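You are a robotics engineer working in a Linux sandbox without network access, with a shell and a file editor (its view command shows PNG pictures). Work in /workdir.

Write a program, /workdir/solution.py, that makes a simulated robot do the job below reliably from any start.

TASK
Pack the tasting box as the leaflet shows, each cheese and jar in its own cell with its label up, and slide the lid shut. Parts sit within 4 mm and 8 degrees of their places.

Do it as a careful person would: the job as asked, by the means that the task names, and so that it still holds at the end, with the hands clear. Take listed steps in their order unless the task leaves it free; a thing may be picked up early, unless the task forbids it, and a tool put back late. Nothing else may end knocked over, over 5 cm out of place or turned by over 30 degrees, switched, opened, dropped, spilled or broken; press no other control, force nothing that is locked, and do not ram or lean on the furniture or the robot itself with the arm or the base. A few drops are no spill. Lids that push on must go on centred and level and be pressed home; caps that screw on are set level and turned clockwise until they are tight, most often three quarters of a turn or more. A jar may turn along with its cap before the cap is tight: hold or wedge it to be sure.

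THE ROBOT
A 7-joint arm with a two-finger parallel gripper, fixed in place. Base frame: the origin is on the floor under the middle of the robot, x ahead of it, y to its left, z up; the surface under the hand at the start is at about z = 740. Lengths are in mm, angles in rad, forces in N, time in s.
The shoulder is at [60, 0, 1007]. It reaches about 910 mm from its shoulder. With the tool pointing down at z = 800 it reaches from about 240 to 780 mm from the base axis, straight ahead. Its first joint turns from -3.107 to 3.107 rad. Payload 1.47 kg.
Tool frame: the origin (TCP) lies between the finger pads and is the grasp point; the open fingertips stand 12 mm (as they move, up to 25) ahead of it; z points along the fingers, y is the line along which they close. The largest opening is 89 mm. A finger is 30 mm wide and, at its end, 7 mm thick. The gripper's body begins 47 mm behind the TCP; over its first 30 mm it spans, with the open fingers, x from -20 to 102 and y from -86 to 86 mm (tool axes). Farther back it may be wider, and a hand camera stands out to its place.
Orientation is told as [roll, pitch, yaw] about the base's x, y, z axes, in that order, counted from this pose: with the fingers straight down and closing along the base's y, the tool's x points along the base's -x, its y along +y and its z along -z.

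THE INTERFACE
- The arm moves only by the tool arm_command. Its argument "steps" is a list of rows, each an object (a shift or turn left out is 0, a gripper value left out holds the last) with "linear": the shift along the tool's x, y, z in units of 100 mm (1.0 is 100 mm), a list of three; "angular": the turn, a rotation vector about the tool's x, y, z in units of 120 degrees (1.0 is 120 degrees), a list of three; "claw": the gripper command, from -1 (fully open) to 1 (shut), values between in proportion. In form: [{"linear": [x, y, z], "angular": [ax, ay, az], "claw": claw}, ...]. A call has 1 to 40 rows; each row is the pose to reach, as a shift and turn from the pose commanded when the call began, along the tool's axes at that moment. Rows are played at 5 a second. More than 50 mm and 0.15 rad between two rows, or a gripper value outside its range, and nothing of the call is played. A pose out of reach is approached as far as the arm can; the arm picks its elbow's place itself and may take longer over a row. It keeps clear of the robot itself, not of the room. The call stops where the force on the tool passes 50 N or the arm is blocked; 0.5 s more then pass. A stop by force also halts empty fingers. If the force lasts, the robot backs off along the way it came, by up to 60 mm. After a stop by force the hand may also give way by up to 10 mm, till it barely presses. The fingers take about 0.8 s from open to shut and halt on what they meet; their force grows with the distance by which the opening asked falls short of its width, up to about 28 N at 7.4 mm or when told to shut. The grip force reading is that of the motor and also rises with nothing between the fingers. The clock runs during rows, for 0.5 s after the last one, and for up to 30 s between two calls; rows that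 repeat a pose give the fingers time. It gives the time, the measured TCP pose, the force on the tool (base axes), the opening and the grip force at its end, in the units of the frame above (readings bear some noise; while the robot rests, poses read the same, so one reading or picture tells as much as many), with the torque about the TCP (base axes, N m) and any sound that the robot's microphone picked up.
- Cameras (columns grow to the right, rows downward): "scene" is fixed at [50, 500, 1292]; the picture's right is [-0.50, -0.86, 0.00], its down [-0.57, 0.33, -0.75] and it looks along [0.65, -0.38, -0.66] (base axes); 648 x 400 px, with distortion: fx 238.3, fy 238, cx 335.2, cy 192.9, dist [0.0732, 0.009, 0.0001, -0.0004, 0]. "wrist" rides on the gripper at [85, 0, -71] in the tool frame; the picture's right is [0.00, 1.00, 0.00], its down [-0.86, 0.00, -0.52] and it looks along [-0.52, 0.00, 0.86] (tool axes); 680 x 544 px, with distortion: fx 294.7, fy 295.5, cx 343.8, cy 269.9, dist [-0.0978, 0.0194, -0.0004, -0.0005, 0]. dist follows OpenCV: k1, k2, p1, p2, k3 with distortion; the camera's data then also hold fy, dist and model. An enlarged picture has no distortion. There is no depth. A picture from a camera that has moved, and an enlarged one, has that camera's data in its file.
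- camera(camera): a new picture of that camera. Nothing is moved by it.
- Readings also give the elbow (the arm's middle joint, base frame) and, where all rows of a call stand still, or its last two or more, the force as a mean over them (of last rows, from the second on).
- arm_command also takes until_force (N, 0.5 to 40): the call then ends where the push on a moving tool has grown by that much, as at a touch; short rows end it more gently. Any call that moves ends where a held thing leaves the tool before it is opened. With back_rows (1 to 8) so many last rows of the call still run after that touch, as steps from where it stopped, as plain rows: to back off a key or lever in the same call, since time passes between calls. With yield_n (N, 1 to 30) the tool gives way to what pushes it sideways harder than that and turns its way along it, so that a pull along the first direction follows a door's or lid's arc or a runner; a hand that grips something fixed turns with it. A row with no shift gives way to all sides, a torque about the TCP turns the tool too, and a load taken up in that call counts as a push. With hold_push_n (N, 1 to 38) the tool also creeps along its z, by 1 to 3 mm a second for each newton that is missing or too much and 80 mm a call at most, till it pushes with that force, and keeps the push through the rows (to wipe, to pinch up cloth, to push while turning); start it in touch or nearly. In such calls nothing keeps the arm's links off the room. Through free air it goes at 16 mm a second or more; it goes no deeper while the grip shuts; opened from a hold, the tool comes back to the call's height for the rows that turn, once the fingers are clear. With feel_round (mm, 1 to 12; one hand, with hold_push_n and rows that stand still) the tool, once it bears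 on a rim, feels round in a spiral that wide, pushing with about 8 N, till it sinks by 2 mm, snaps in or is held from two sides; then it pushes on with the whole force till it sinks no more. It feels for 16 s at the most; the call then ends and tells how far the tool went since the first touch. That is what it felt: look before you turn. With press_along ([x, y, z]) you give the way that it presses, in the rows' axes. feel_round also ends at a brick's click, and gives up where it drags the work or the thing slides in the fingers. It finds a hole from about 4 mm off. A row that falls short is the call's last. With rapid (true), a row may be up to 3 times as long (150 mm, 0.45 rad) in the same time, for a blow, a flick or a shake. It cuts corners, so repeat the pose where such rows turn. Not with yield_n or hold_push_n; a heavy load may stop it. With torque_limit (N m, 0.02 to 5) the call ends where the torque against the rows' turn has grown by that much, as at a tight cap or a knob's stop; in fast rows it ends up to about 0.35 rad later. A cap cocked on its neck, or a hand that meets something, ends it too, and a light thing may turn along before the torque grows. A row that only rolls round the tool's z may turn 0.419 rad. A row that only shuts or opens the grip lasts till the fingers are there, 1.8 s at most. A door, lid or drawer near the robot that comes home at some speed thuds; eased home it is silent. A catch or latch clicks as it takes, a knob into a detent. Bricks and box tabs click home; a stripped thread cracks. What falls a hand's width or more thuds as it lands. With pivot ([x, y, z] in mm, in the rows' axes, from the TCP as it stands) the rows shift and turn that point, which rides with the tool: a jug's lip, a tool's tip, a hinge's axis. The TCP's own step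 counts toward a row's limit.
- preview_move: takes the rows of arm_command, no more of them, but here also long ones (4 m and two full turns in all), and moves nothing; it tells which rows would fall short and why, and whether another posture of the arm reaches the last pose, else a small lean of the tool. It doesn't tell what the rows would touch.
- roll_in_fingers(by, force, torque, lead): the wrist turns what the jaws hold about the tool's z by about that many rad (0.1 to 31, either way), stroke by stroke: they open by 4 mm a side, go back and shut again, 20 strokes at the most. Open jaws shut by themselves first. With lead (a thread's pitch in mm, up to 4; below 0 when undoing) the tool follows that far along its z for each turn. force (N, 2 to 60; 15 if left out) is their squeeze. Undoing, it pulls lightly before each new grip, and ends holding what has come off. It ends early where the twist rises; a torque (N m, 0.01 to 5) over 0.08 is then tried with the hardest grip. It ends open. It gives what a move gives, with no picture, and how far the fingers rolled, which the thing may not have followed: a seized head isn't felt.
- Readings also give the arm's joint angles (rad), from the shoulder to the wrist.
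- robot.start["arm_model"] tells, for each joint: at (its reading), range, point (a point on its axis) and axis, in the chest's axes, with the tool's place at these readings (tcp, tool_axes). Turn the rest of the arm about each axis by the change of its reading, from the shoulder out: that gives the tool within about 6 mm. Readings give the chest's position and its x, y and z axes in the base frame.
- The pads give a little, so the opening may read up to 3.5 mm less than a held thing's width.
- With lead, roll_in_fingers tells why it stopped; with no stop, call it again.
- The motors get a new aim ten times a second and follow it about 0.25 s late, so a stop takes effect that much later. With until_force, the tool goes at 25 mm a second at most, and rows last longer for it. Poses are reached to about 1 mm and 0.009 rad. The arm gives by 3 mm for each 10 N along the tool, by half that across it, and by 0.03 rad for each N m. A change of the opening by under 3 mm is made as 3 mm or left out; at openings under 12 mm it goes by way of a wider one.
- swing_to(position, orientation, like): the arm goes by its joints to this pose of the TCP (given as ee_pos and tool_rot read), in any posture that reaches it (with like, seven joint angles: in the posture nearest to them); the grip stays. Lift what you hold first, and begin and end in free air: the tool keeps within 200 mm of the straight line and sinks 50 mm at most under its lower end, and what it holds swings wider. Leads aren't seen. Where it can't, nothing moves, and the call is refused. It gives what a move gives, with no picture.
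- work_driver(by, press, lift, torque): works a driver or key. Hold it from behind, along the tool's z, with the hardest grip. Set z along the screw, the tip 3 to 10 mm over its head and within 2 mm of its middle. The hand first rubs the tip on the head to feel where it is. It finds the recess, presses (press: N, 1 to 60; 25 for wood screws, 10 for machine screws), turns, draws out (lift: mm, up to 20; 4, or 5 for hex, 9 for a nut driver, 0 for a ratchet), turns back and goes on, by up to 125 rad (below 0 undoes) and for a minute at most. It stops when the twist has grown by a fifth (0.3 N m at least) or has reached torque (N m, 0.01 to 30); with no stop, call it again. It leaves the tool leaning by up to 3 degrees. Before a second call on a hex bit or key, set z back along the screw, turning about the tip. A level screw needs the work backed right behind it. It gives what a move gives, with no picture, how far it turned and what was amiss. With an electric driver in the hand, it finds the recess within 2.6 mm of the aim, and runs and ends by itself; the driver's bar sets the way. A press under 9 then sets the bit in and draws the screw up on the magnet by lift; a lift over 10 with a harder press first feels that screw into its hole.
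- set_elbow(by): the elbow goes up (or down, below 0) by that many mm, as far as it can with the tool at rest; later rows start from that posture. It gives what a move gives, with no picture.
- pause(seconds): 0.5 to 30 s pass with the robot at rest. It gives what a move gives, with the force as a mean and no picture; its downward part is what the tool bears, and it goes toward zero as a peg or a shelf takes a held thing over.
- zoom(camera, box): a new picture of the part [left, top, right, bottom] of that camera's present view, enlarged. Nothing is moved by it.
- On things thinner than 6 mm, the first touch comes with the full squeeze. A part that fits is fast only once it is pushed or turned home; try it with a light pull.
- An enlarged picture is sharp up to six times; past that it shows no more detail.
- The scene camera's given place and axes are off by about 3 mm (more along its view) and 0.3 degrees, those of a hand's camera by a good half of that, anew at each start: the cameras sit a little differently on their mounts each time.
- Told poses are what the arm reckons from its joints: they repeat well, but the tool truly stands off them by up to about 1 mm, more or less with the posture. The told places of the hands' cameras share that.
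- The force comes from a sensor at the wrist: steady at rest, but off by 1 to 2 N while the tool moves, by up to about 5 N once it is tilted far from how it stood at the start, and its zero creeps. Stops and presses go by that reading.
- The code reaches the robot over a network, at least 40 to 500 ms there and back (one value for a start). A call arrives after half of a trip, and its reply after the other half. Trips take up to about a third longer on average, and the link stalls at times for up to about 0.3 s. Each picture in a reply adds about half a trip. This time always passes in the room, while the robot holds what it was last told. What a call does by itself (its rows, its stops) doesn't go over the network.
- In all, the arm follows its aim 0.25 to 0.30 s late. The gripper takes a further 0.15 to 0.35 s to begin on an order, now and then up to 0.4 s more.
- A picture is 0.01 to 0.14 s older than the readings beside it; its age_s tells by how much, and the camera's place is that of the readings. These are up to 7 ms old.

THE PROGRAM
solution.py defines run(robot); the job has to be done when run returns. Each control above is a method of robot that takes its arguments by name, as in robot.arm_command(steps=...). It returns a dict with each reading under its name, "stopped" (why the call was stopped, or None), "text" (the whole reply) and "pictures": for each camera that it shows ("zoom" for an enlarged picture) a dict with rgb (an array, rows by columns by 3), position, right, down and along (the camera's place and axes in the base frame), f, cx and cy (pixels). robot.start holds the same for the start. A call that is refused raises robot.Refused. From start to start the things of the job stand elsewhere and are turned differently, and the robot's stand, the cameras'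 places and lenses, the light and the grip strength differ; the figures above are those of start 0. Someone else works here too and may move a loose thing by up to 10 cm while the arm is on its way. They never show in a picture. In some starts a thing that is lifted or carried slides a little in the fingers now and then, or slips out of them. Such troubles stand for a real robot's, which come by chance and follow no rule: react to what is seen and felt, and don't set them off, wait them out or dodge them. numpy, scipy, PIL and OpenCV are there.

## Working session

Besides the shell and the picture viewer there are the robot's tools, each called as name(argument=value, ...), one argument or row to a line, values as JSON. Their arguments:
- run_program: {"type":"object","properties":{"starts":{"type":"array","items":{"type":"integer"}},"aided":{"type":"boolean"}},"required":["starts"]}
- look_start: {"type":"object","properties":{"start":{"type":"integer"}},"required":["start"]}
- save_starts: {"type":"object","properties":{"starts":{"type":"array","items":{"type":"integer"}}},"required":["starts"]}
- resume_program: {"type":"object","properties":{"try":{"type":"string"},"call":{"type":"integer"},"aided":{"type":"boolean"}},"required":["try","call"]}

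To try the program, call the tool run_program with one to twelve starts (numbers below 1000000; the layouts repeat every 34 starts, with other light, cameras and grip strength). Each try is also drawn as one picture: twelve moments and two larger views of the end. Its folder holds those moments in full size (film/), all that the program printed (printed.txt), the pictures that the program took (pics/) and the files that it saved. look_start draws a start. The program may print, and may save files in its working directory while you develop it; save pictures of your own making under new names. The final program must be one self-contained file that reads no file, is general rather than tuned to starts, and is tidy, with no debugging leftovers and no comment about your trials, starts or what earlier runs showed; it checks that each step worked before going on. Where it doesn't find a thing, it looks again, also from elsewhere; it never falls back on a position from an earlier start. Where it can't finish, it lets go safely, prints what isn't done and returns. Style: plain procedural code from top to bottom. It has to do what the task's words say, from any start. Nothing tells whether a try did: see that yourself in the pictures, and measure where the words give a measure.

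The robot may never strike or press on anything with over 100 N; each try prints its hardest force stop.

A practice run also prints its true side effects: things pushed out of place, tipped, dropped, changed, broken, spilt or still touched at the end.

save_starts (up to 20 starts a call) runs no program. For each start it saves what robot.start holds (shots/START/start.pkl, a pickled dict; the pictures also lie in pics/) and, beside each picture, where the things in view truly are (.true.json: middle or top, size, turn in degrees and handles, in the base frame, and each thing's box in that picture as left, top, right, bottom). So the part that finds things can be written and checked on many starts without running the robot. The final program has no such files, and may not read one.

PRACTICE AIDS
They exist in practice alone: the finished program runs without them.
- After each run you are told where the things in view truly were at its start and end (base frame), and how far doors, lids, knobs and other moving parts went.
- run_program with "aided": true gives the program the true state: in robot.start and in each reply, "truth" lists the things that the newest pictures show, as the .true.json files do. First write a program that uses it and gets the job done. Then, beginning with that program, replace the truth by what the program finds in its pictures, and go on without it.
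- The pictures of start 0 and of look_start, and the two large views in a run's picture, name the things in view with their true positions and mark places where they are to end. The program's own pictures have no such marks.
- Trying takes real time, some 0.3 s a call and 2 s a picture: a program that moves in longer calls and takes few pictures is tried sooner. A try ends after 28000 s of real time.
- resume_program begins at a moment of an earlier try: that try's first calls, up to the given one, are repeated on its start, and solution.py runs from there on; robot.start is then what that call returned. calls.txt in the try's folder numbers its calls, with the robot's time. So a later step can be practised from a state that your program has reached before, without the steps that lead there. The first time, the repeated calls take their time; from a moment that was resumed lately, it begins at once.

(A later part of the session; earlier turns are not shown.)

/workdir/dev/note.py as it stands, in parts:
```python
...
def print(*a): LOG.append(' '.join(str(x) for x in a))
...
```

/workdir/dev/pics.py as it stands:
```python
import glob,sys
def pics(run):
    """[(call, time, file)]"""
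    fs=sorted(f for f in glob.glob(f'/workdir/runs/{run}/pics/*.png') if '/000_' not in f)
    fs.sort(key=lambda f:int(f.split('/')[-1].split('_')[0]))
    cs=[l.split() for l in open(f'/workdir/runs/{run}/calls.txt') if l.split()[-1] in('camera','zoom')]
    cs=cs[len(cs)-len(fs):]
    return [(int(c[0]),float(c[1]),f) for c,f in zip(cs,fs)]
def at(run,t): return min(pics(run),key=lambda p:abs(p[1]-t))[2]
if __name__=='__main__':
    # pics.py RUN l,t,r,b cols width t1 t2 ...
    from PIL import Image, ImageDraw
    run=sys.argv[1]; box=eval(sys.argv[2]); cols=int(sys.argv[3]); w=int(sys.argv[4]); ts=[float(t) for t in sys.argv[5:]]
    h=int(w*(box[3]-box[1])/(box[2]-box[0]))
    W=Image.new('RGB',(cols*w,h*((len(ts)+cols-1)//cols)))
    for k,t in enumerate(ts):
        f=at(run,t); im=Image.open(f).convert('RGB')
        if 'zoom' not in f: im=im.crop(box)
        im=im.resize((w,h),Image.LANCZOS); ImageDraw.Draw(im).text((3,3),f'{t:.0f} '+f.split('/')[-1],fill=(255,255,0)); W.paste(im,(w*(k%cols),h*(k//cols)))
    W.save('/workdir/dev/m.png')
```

View /workdir/dev/m1.png

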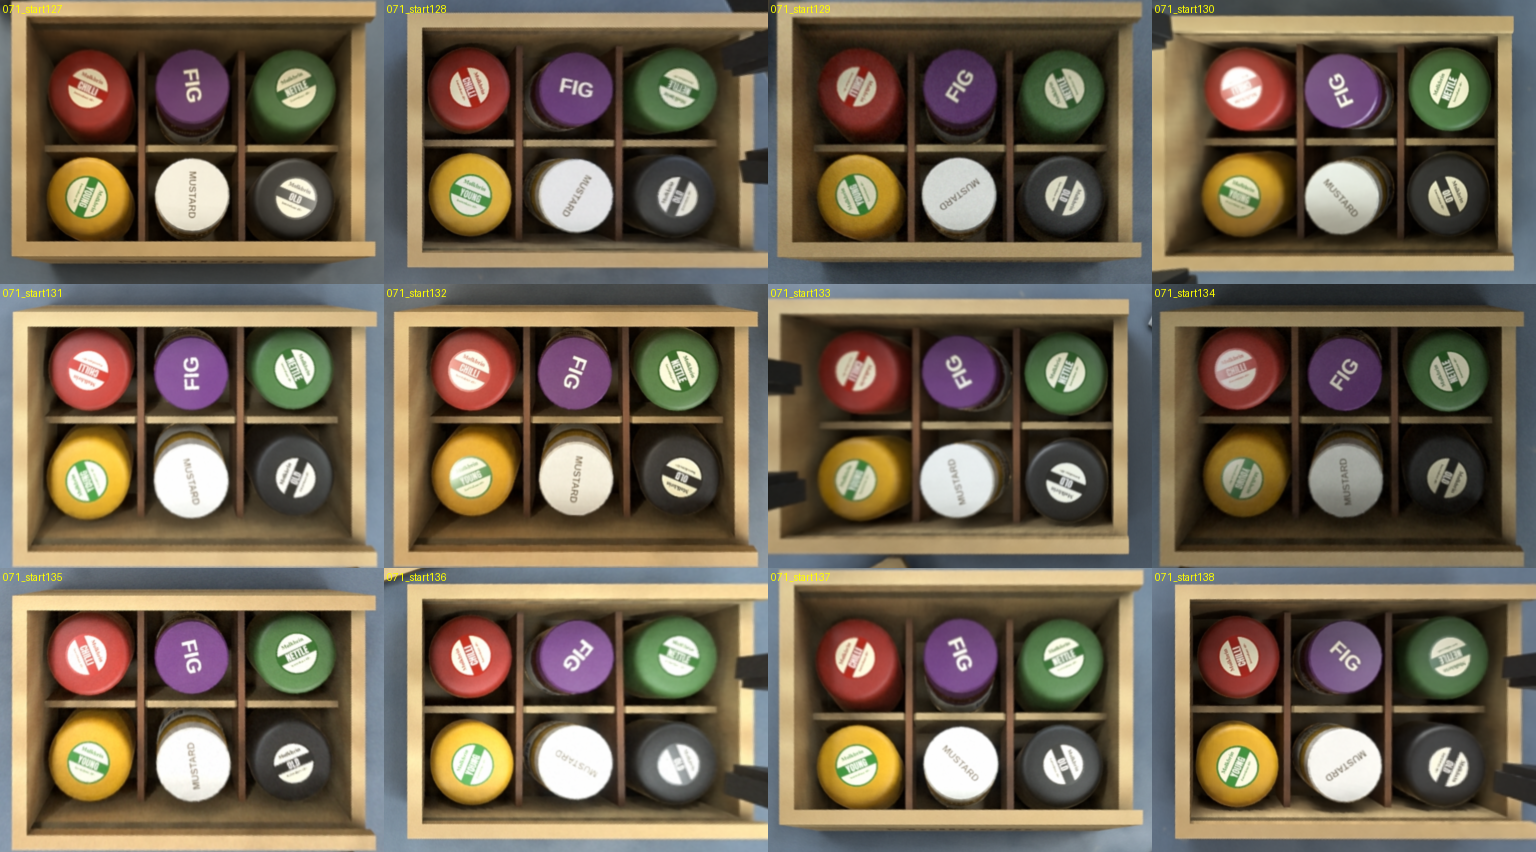

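View /workdir/dev/m2.png

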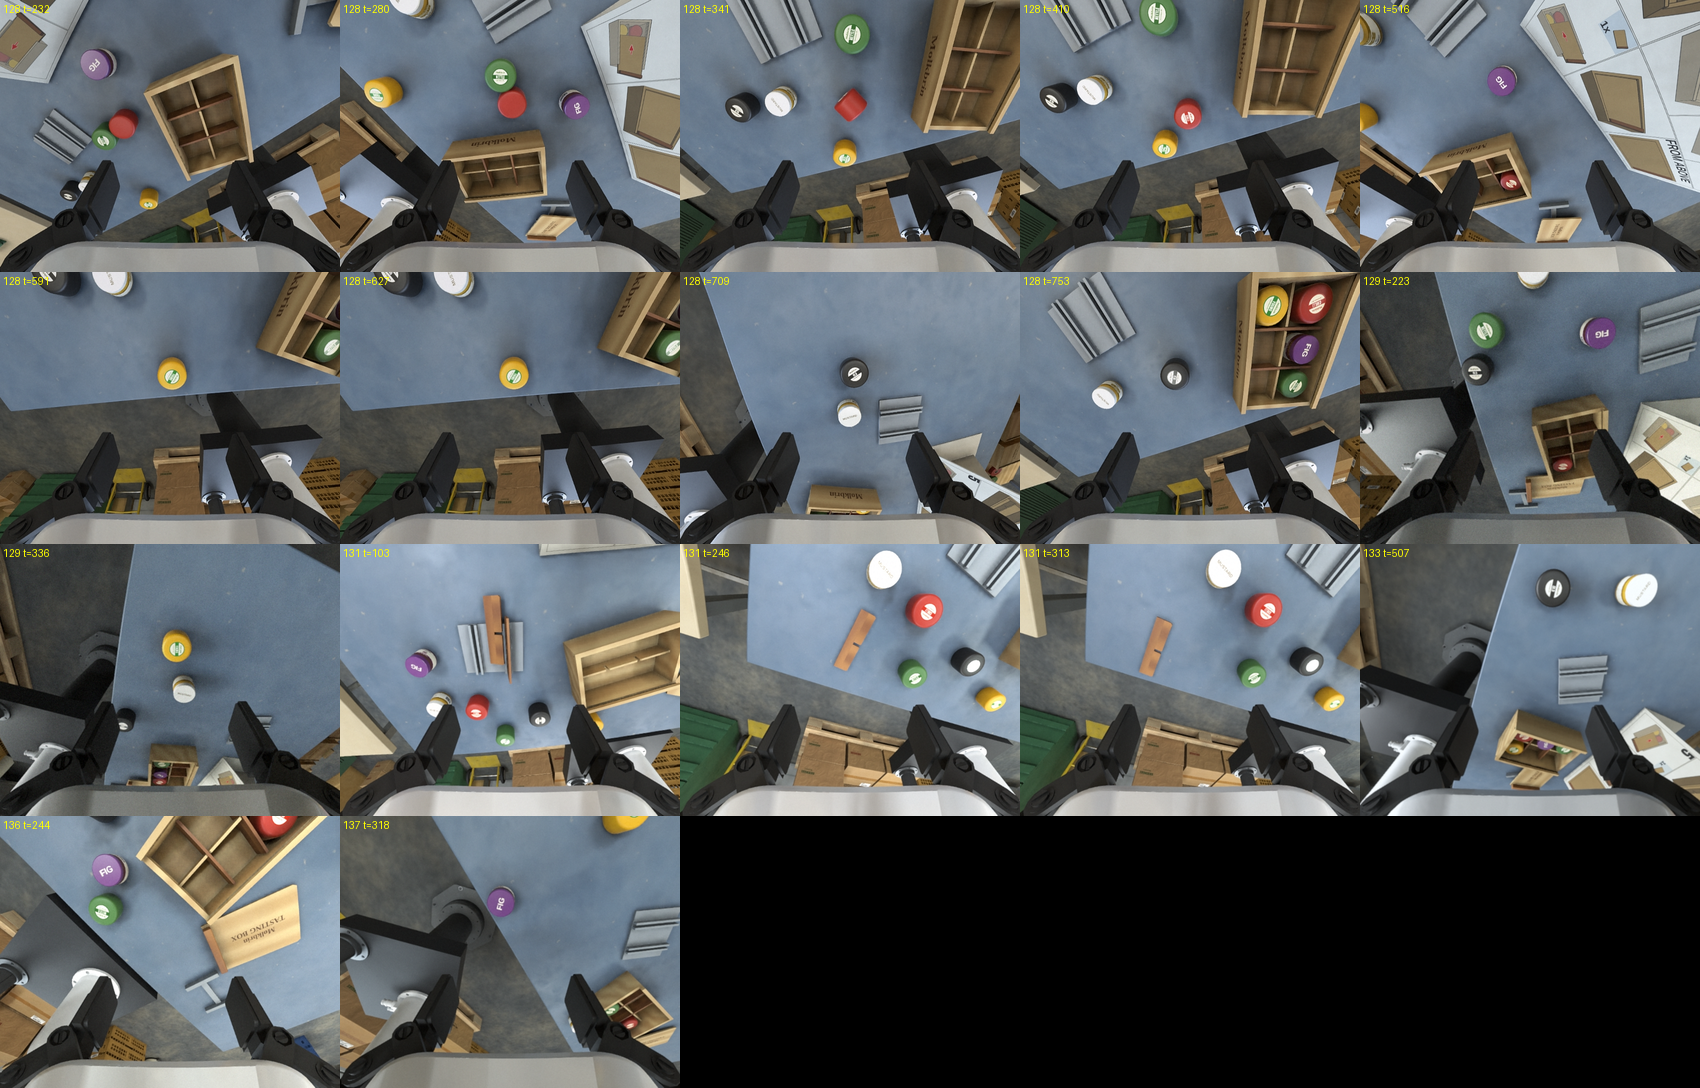

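```bash
cd /workdir && python3 - <<'E'
import sys; sys.path.insert(0,'dev')
from pics import *
from PIL import Image, ImageDraw
P=[p for p in pics('071_start134') if p[1]>70]; print(len(P)); P=P[:48]
W=Image.new('RGB',(8*238,6*190))
for k,(c,t,f) in enumerate(P):
    im=Image.open(f).convert('RGB').resize((238,190),Image.LANCZOS); ImageDraw.Draw(im).text((3,3),f'{c} {t:.0f}',fill=(255,255,0)); W.paste(im,(238*(k%8),190*(k//8)))
W.save('dev/m.png')
E
grep -n "open(\|imwrite\|imread\|pickle\|truth" solution.py; grep -n "print(" solution.py; sed -n '/^def begin/,$p' solution.py
```

```text
84
2375:        print(f"Stopped: {trouble}.")
2379:    print("Not done: " + "; ".join(undone) + "." if undone else "The box is packed and shut.")
def begin(robot):
    rig.clear()
    world.clear()
    rig.update(robot=robot, now=robot.start, lens=robot.start["pictures"]["wrist"])
    rig.update(held=None, packed=[], lost=set(), blocked=[], jams=0)
    rig.update({"aim": tool(), "mount": inv(tool()) @ told_camera(rig["lens"]), "mount error": np.eye(4)})
    line(raised(tool(), max(TABLE + 410 - tool()[2, 3], 0)), 40, 0)


def stand_clear():
    """Set down whatever is held and raise the hand."""
    if rig["held"] not in (None, "box"):
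        try:
            set_on_table(held_pose())
        except (RuntimeError, rig["robot"].Refused):
            line(raised(tool(), -250), 5, until_force=3)
    if still_held():
        let_go(held_pose())
    line(above(tool(), max(TABLE + 260 - tool()[2, 3], 0)), 25)


def run(robot):
    begin(robot)
    amiss, shut = [], False
    try:
        missing = look_round(["box", "leaflet", "lid", *PLAN])
        if missing:
            raise RuntimeError("not to be seen: " + ", ".join(missing))
        calibrate()
        for name in PLAN:
            pack(name)
        amiss = put_right()
        shut_lid()
        shut = True
    except (RuntimeError, ValueError, cv2.error, robot.Refused) as trouble:
        print(f"Stopped: {trouble}.")
    stand_clear()
    undone = [f"the {name} is not in its place" for name in PLAN if name in amiss or name not in rig["packed"]]
    undone += [] if shut else ["the lid is not shut"]
    print("Not done: " + "; ".join(undone) + "." if undone else "The box is packed and shut.")
```

View /workdir/dev/m.png

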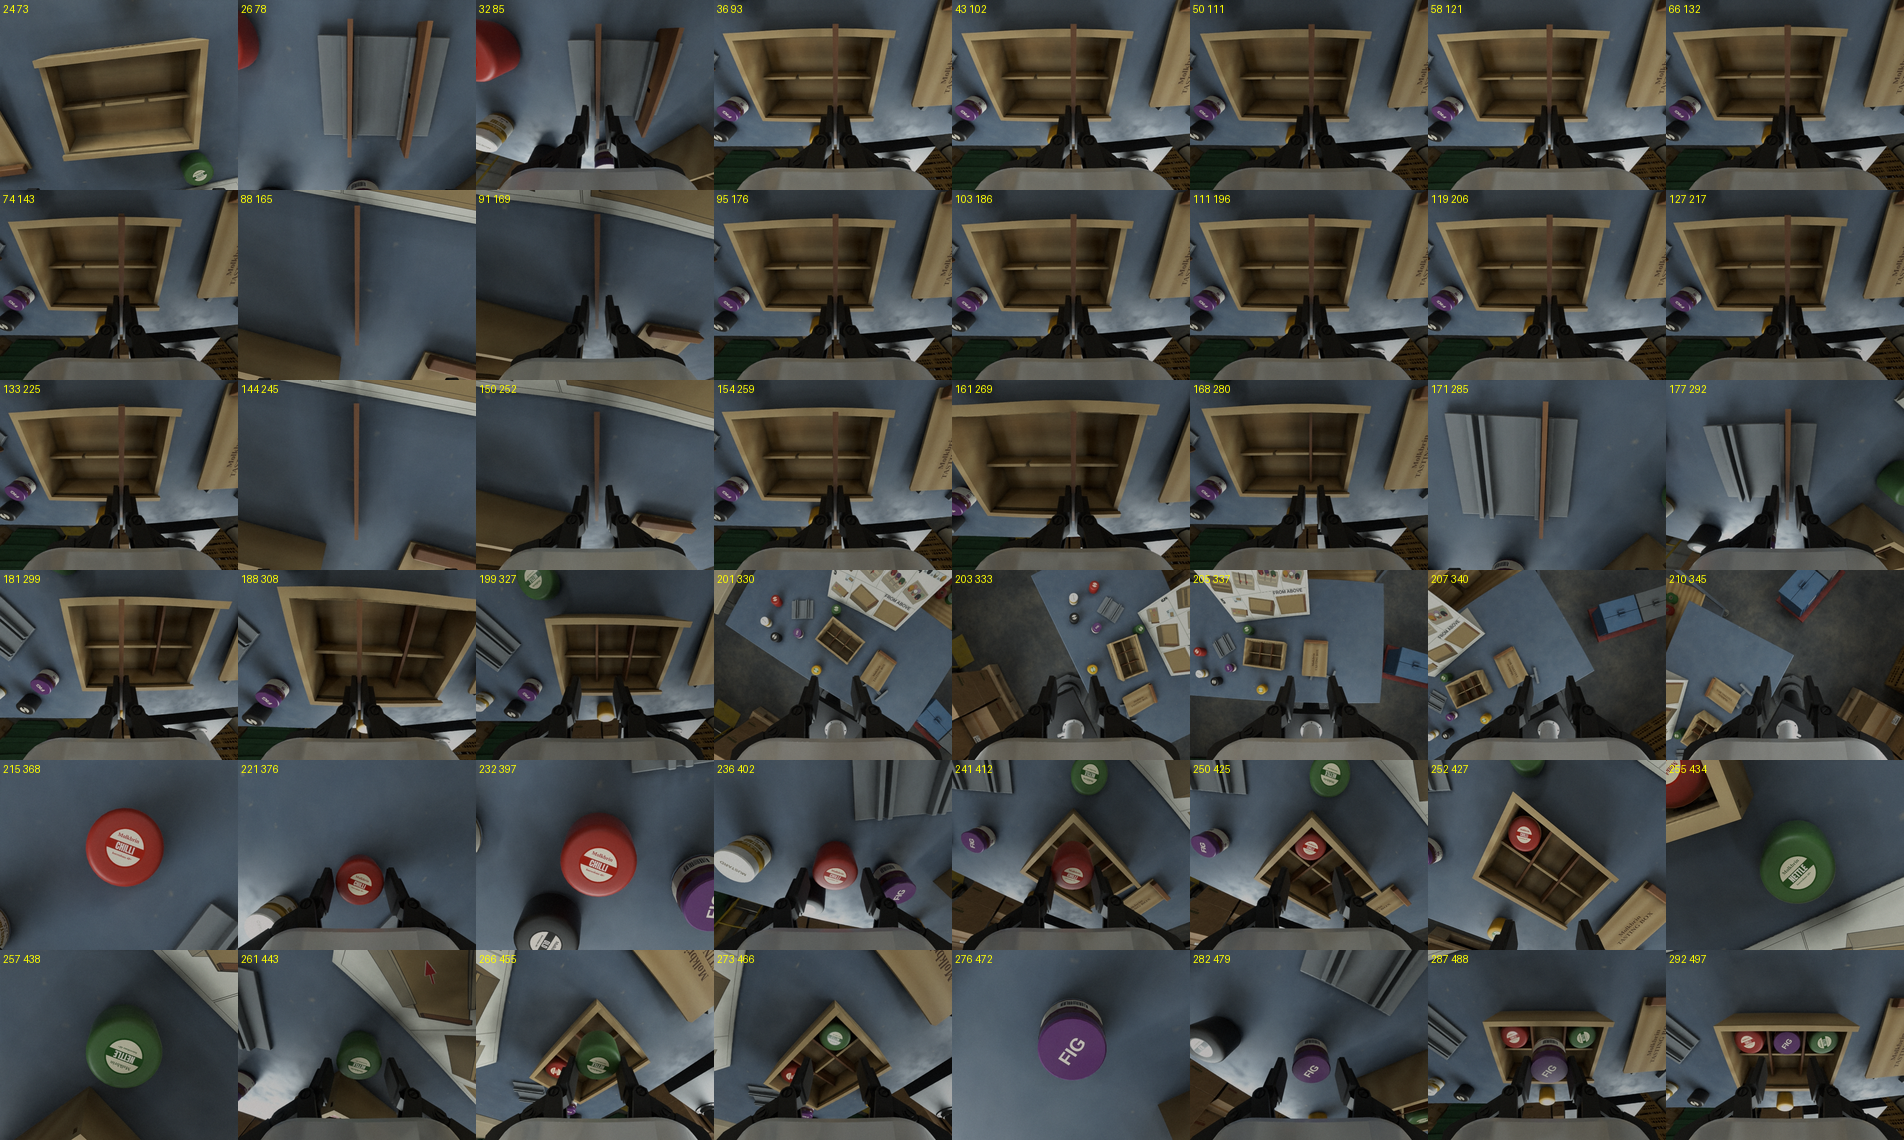

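View /workdir/runs/071_start134/film.png

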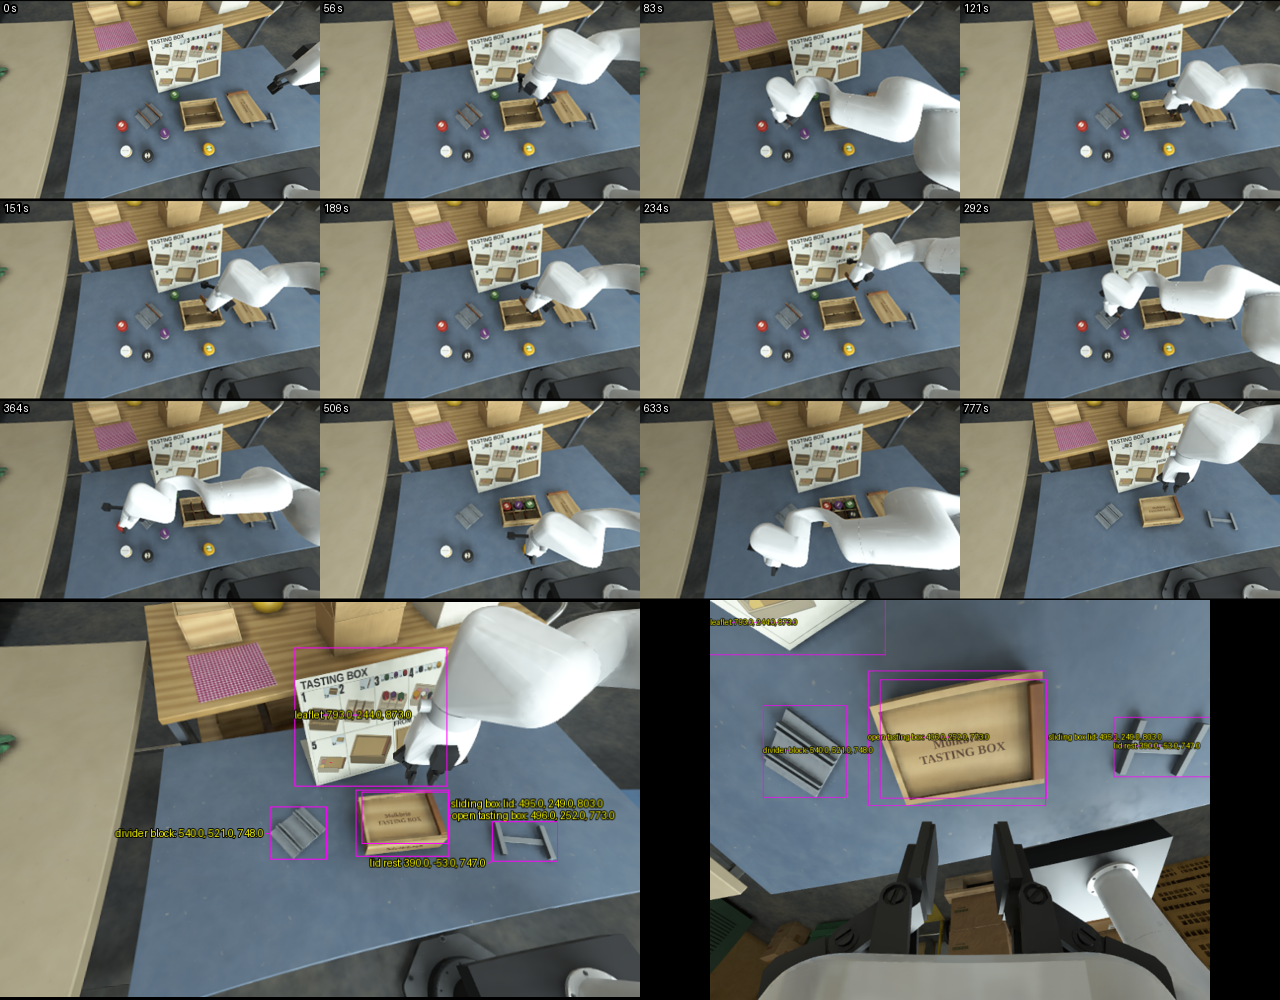

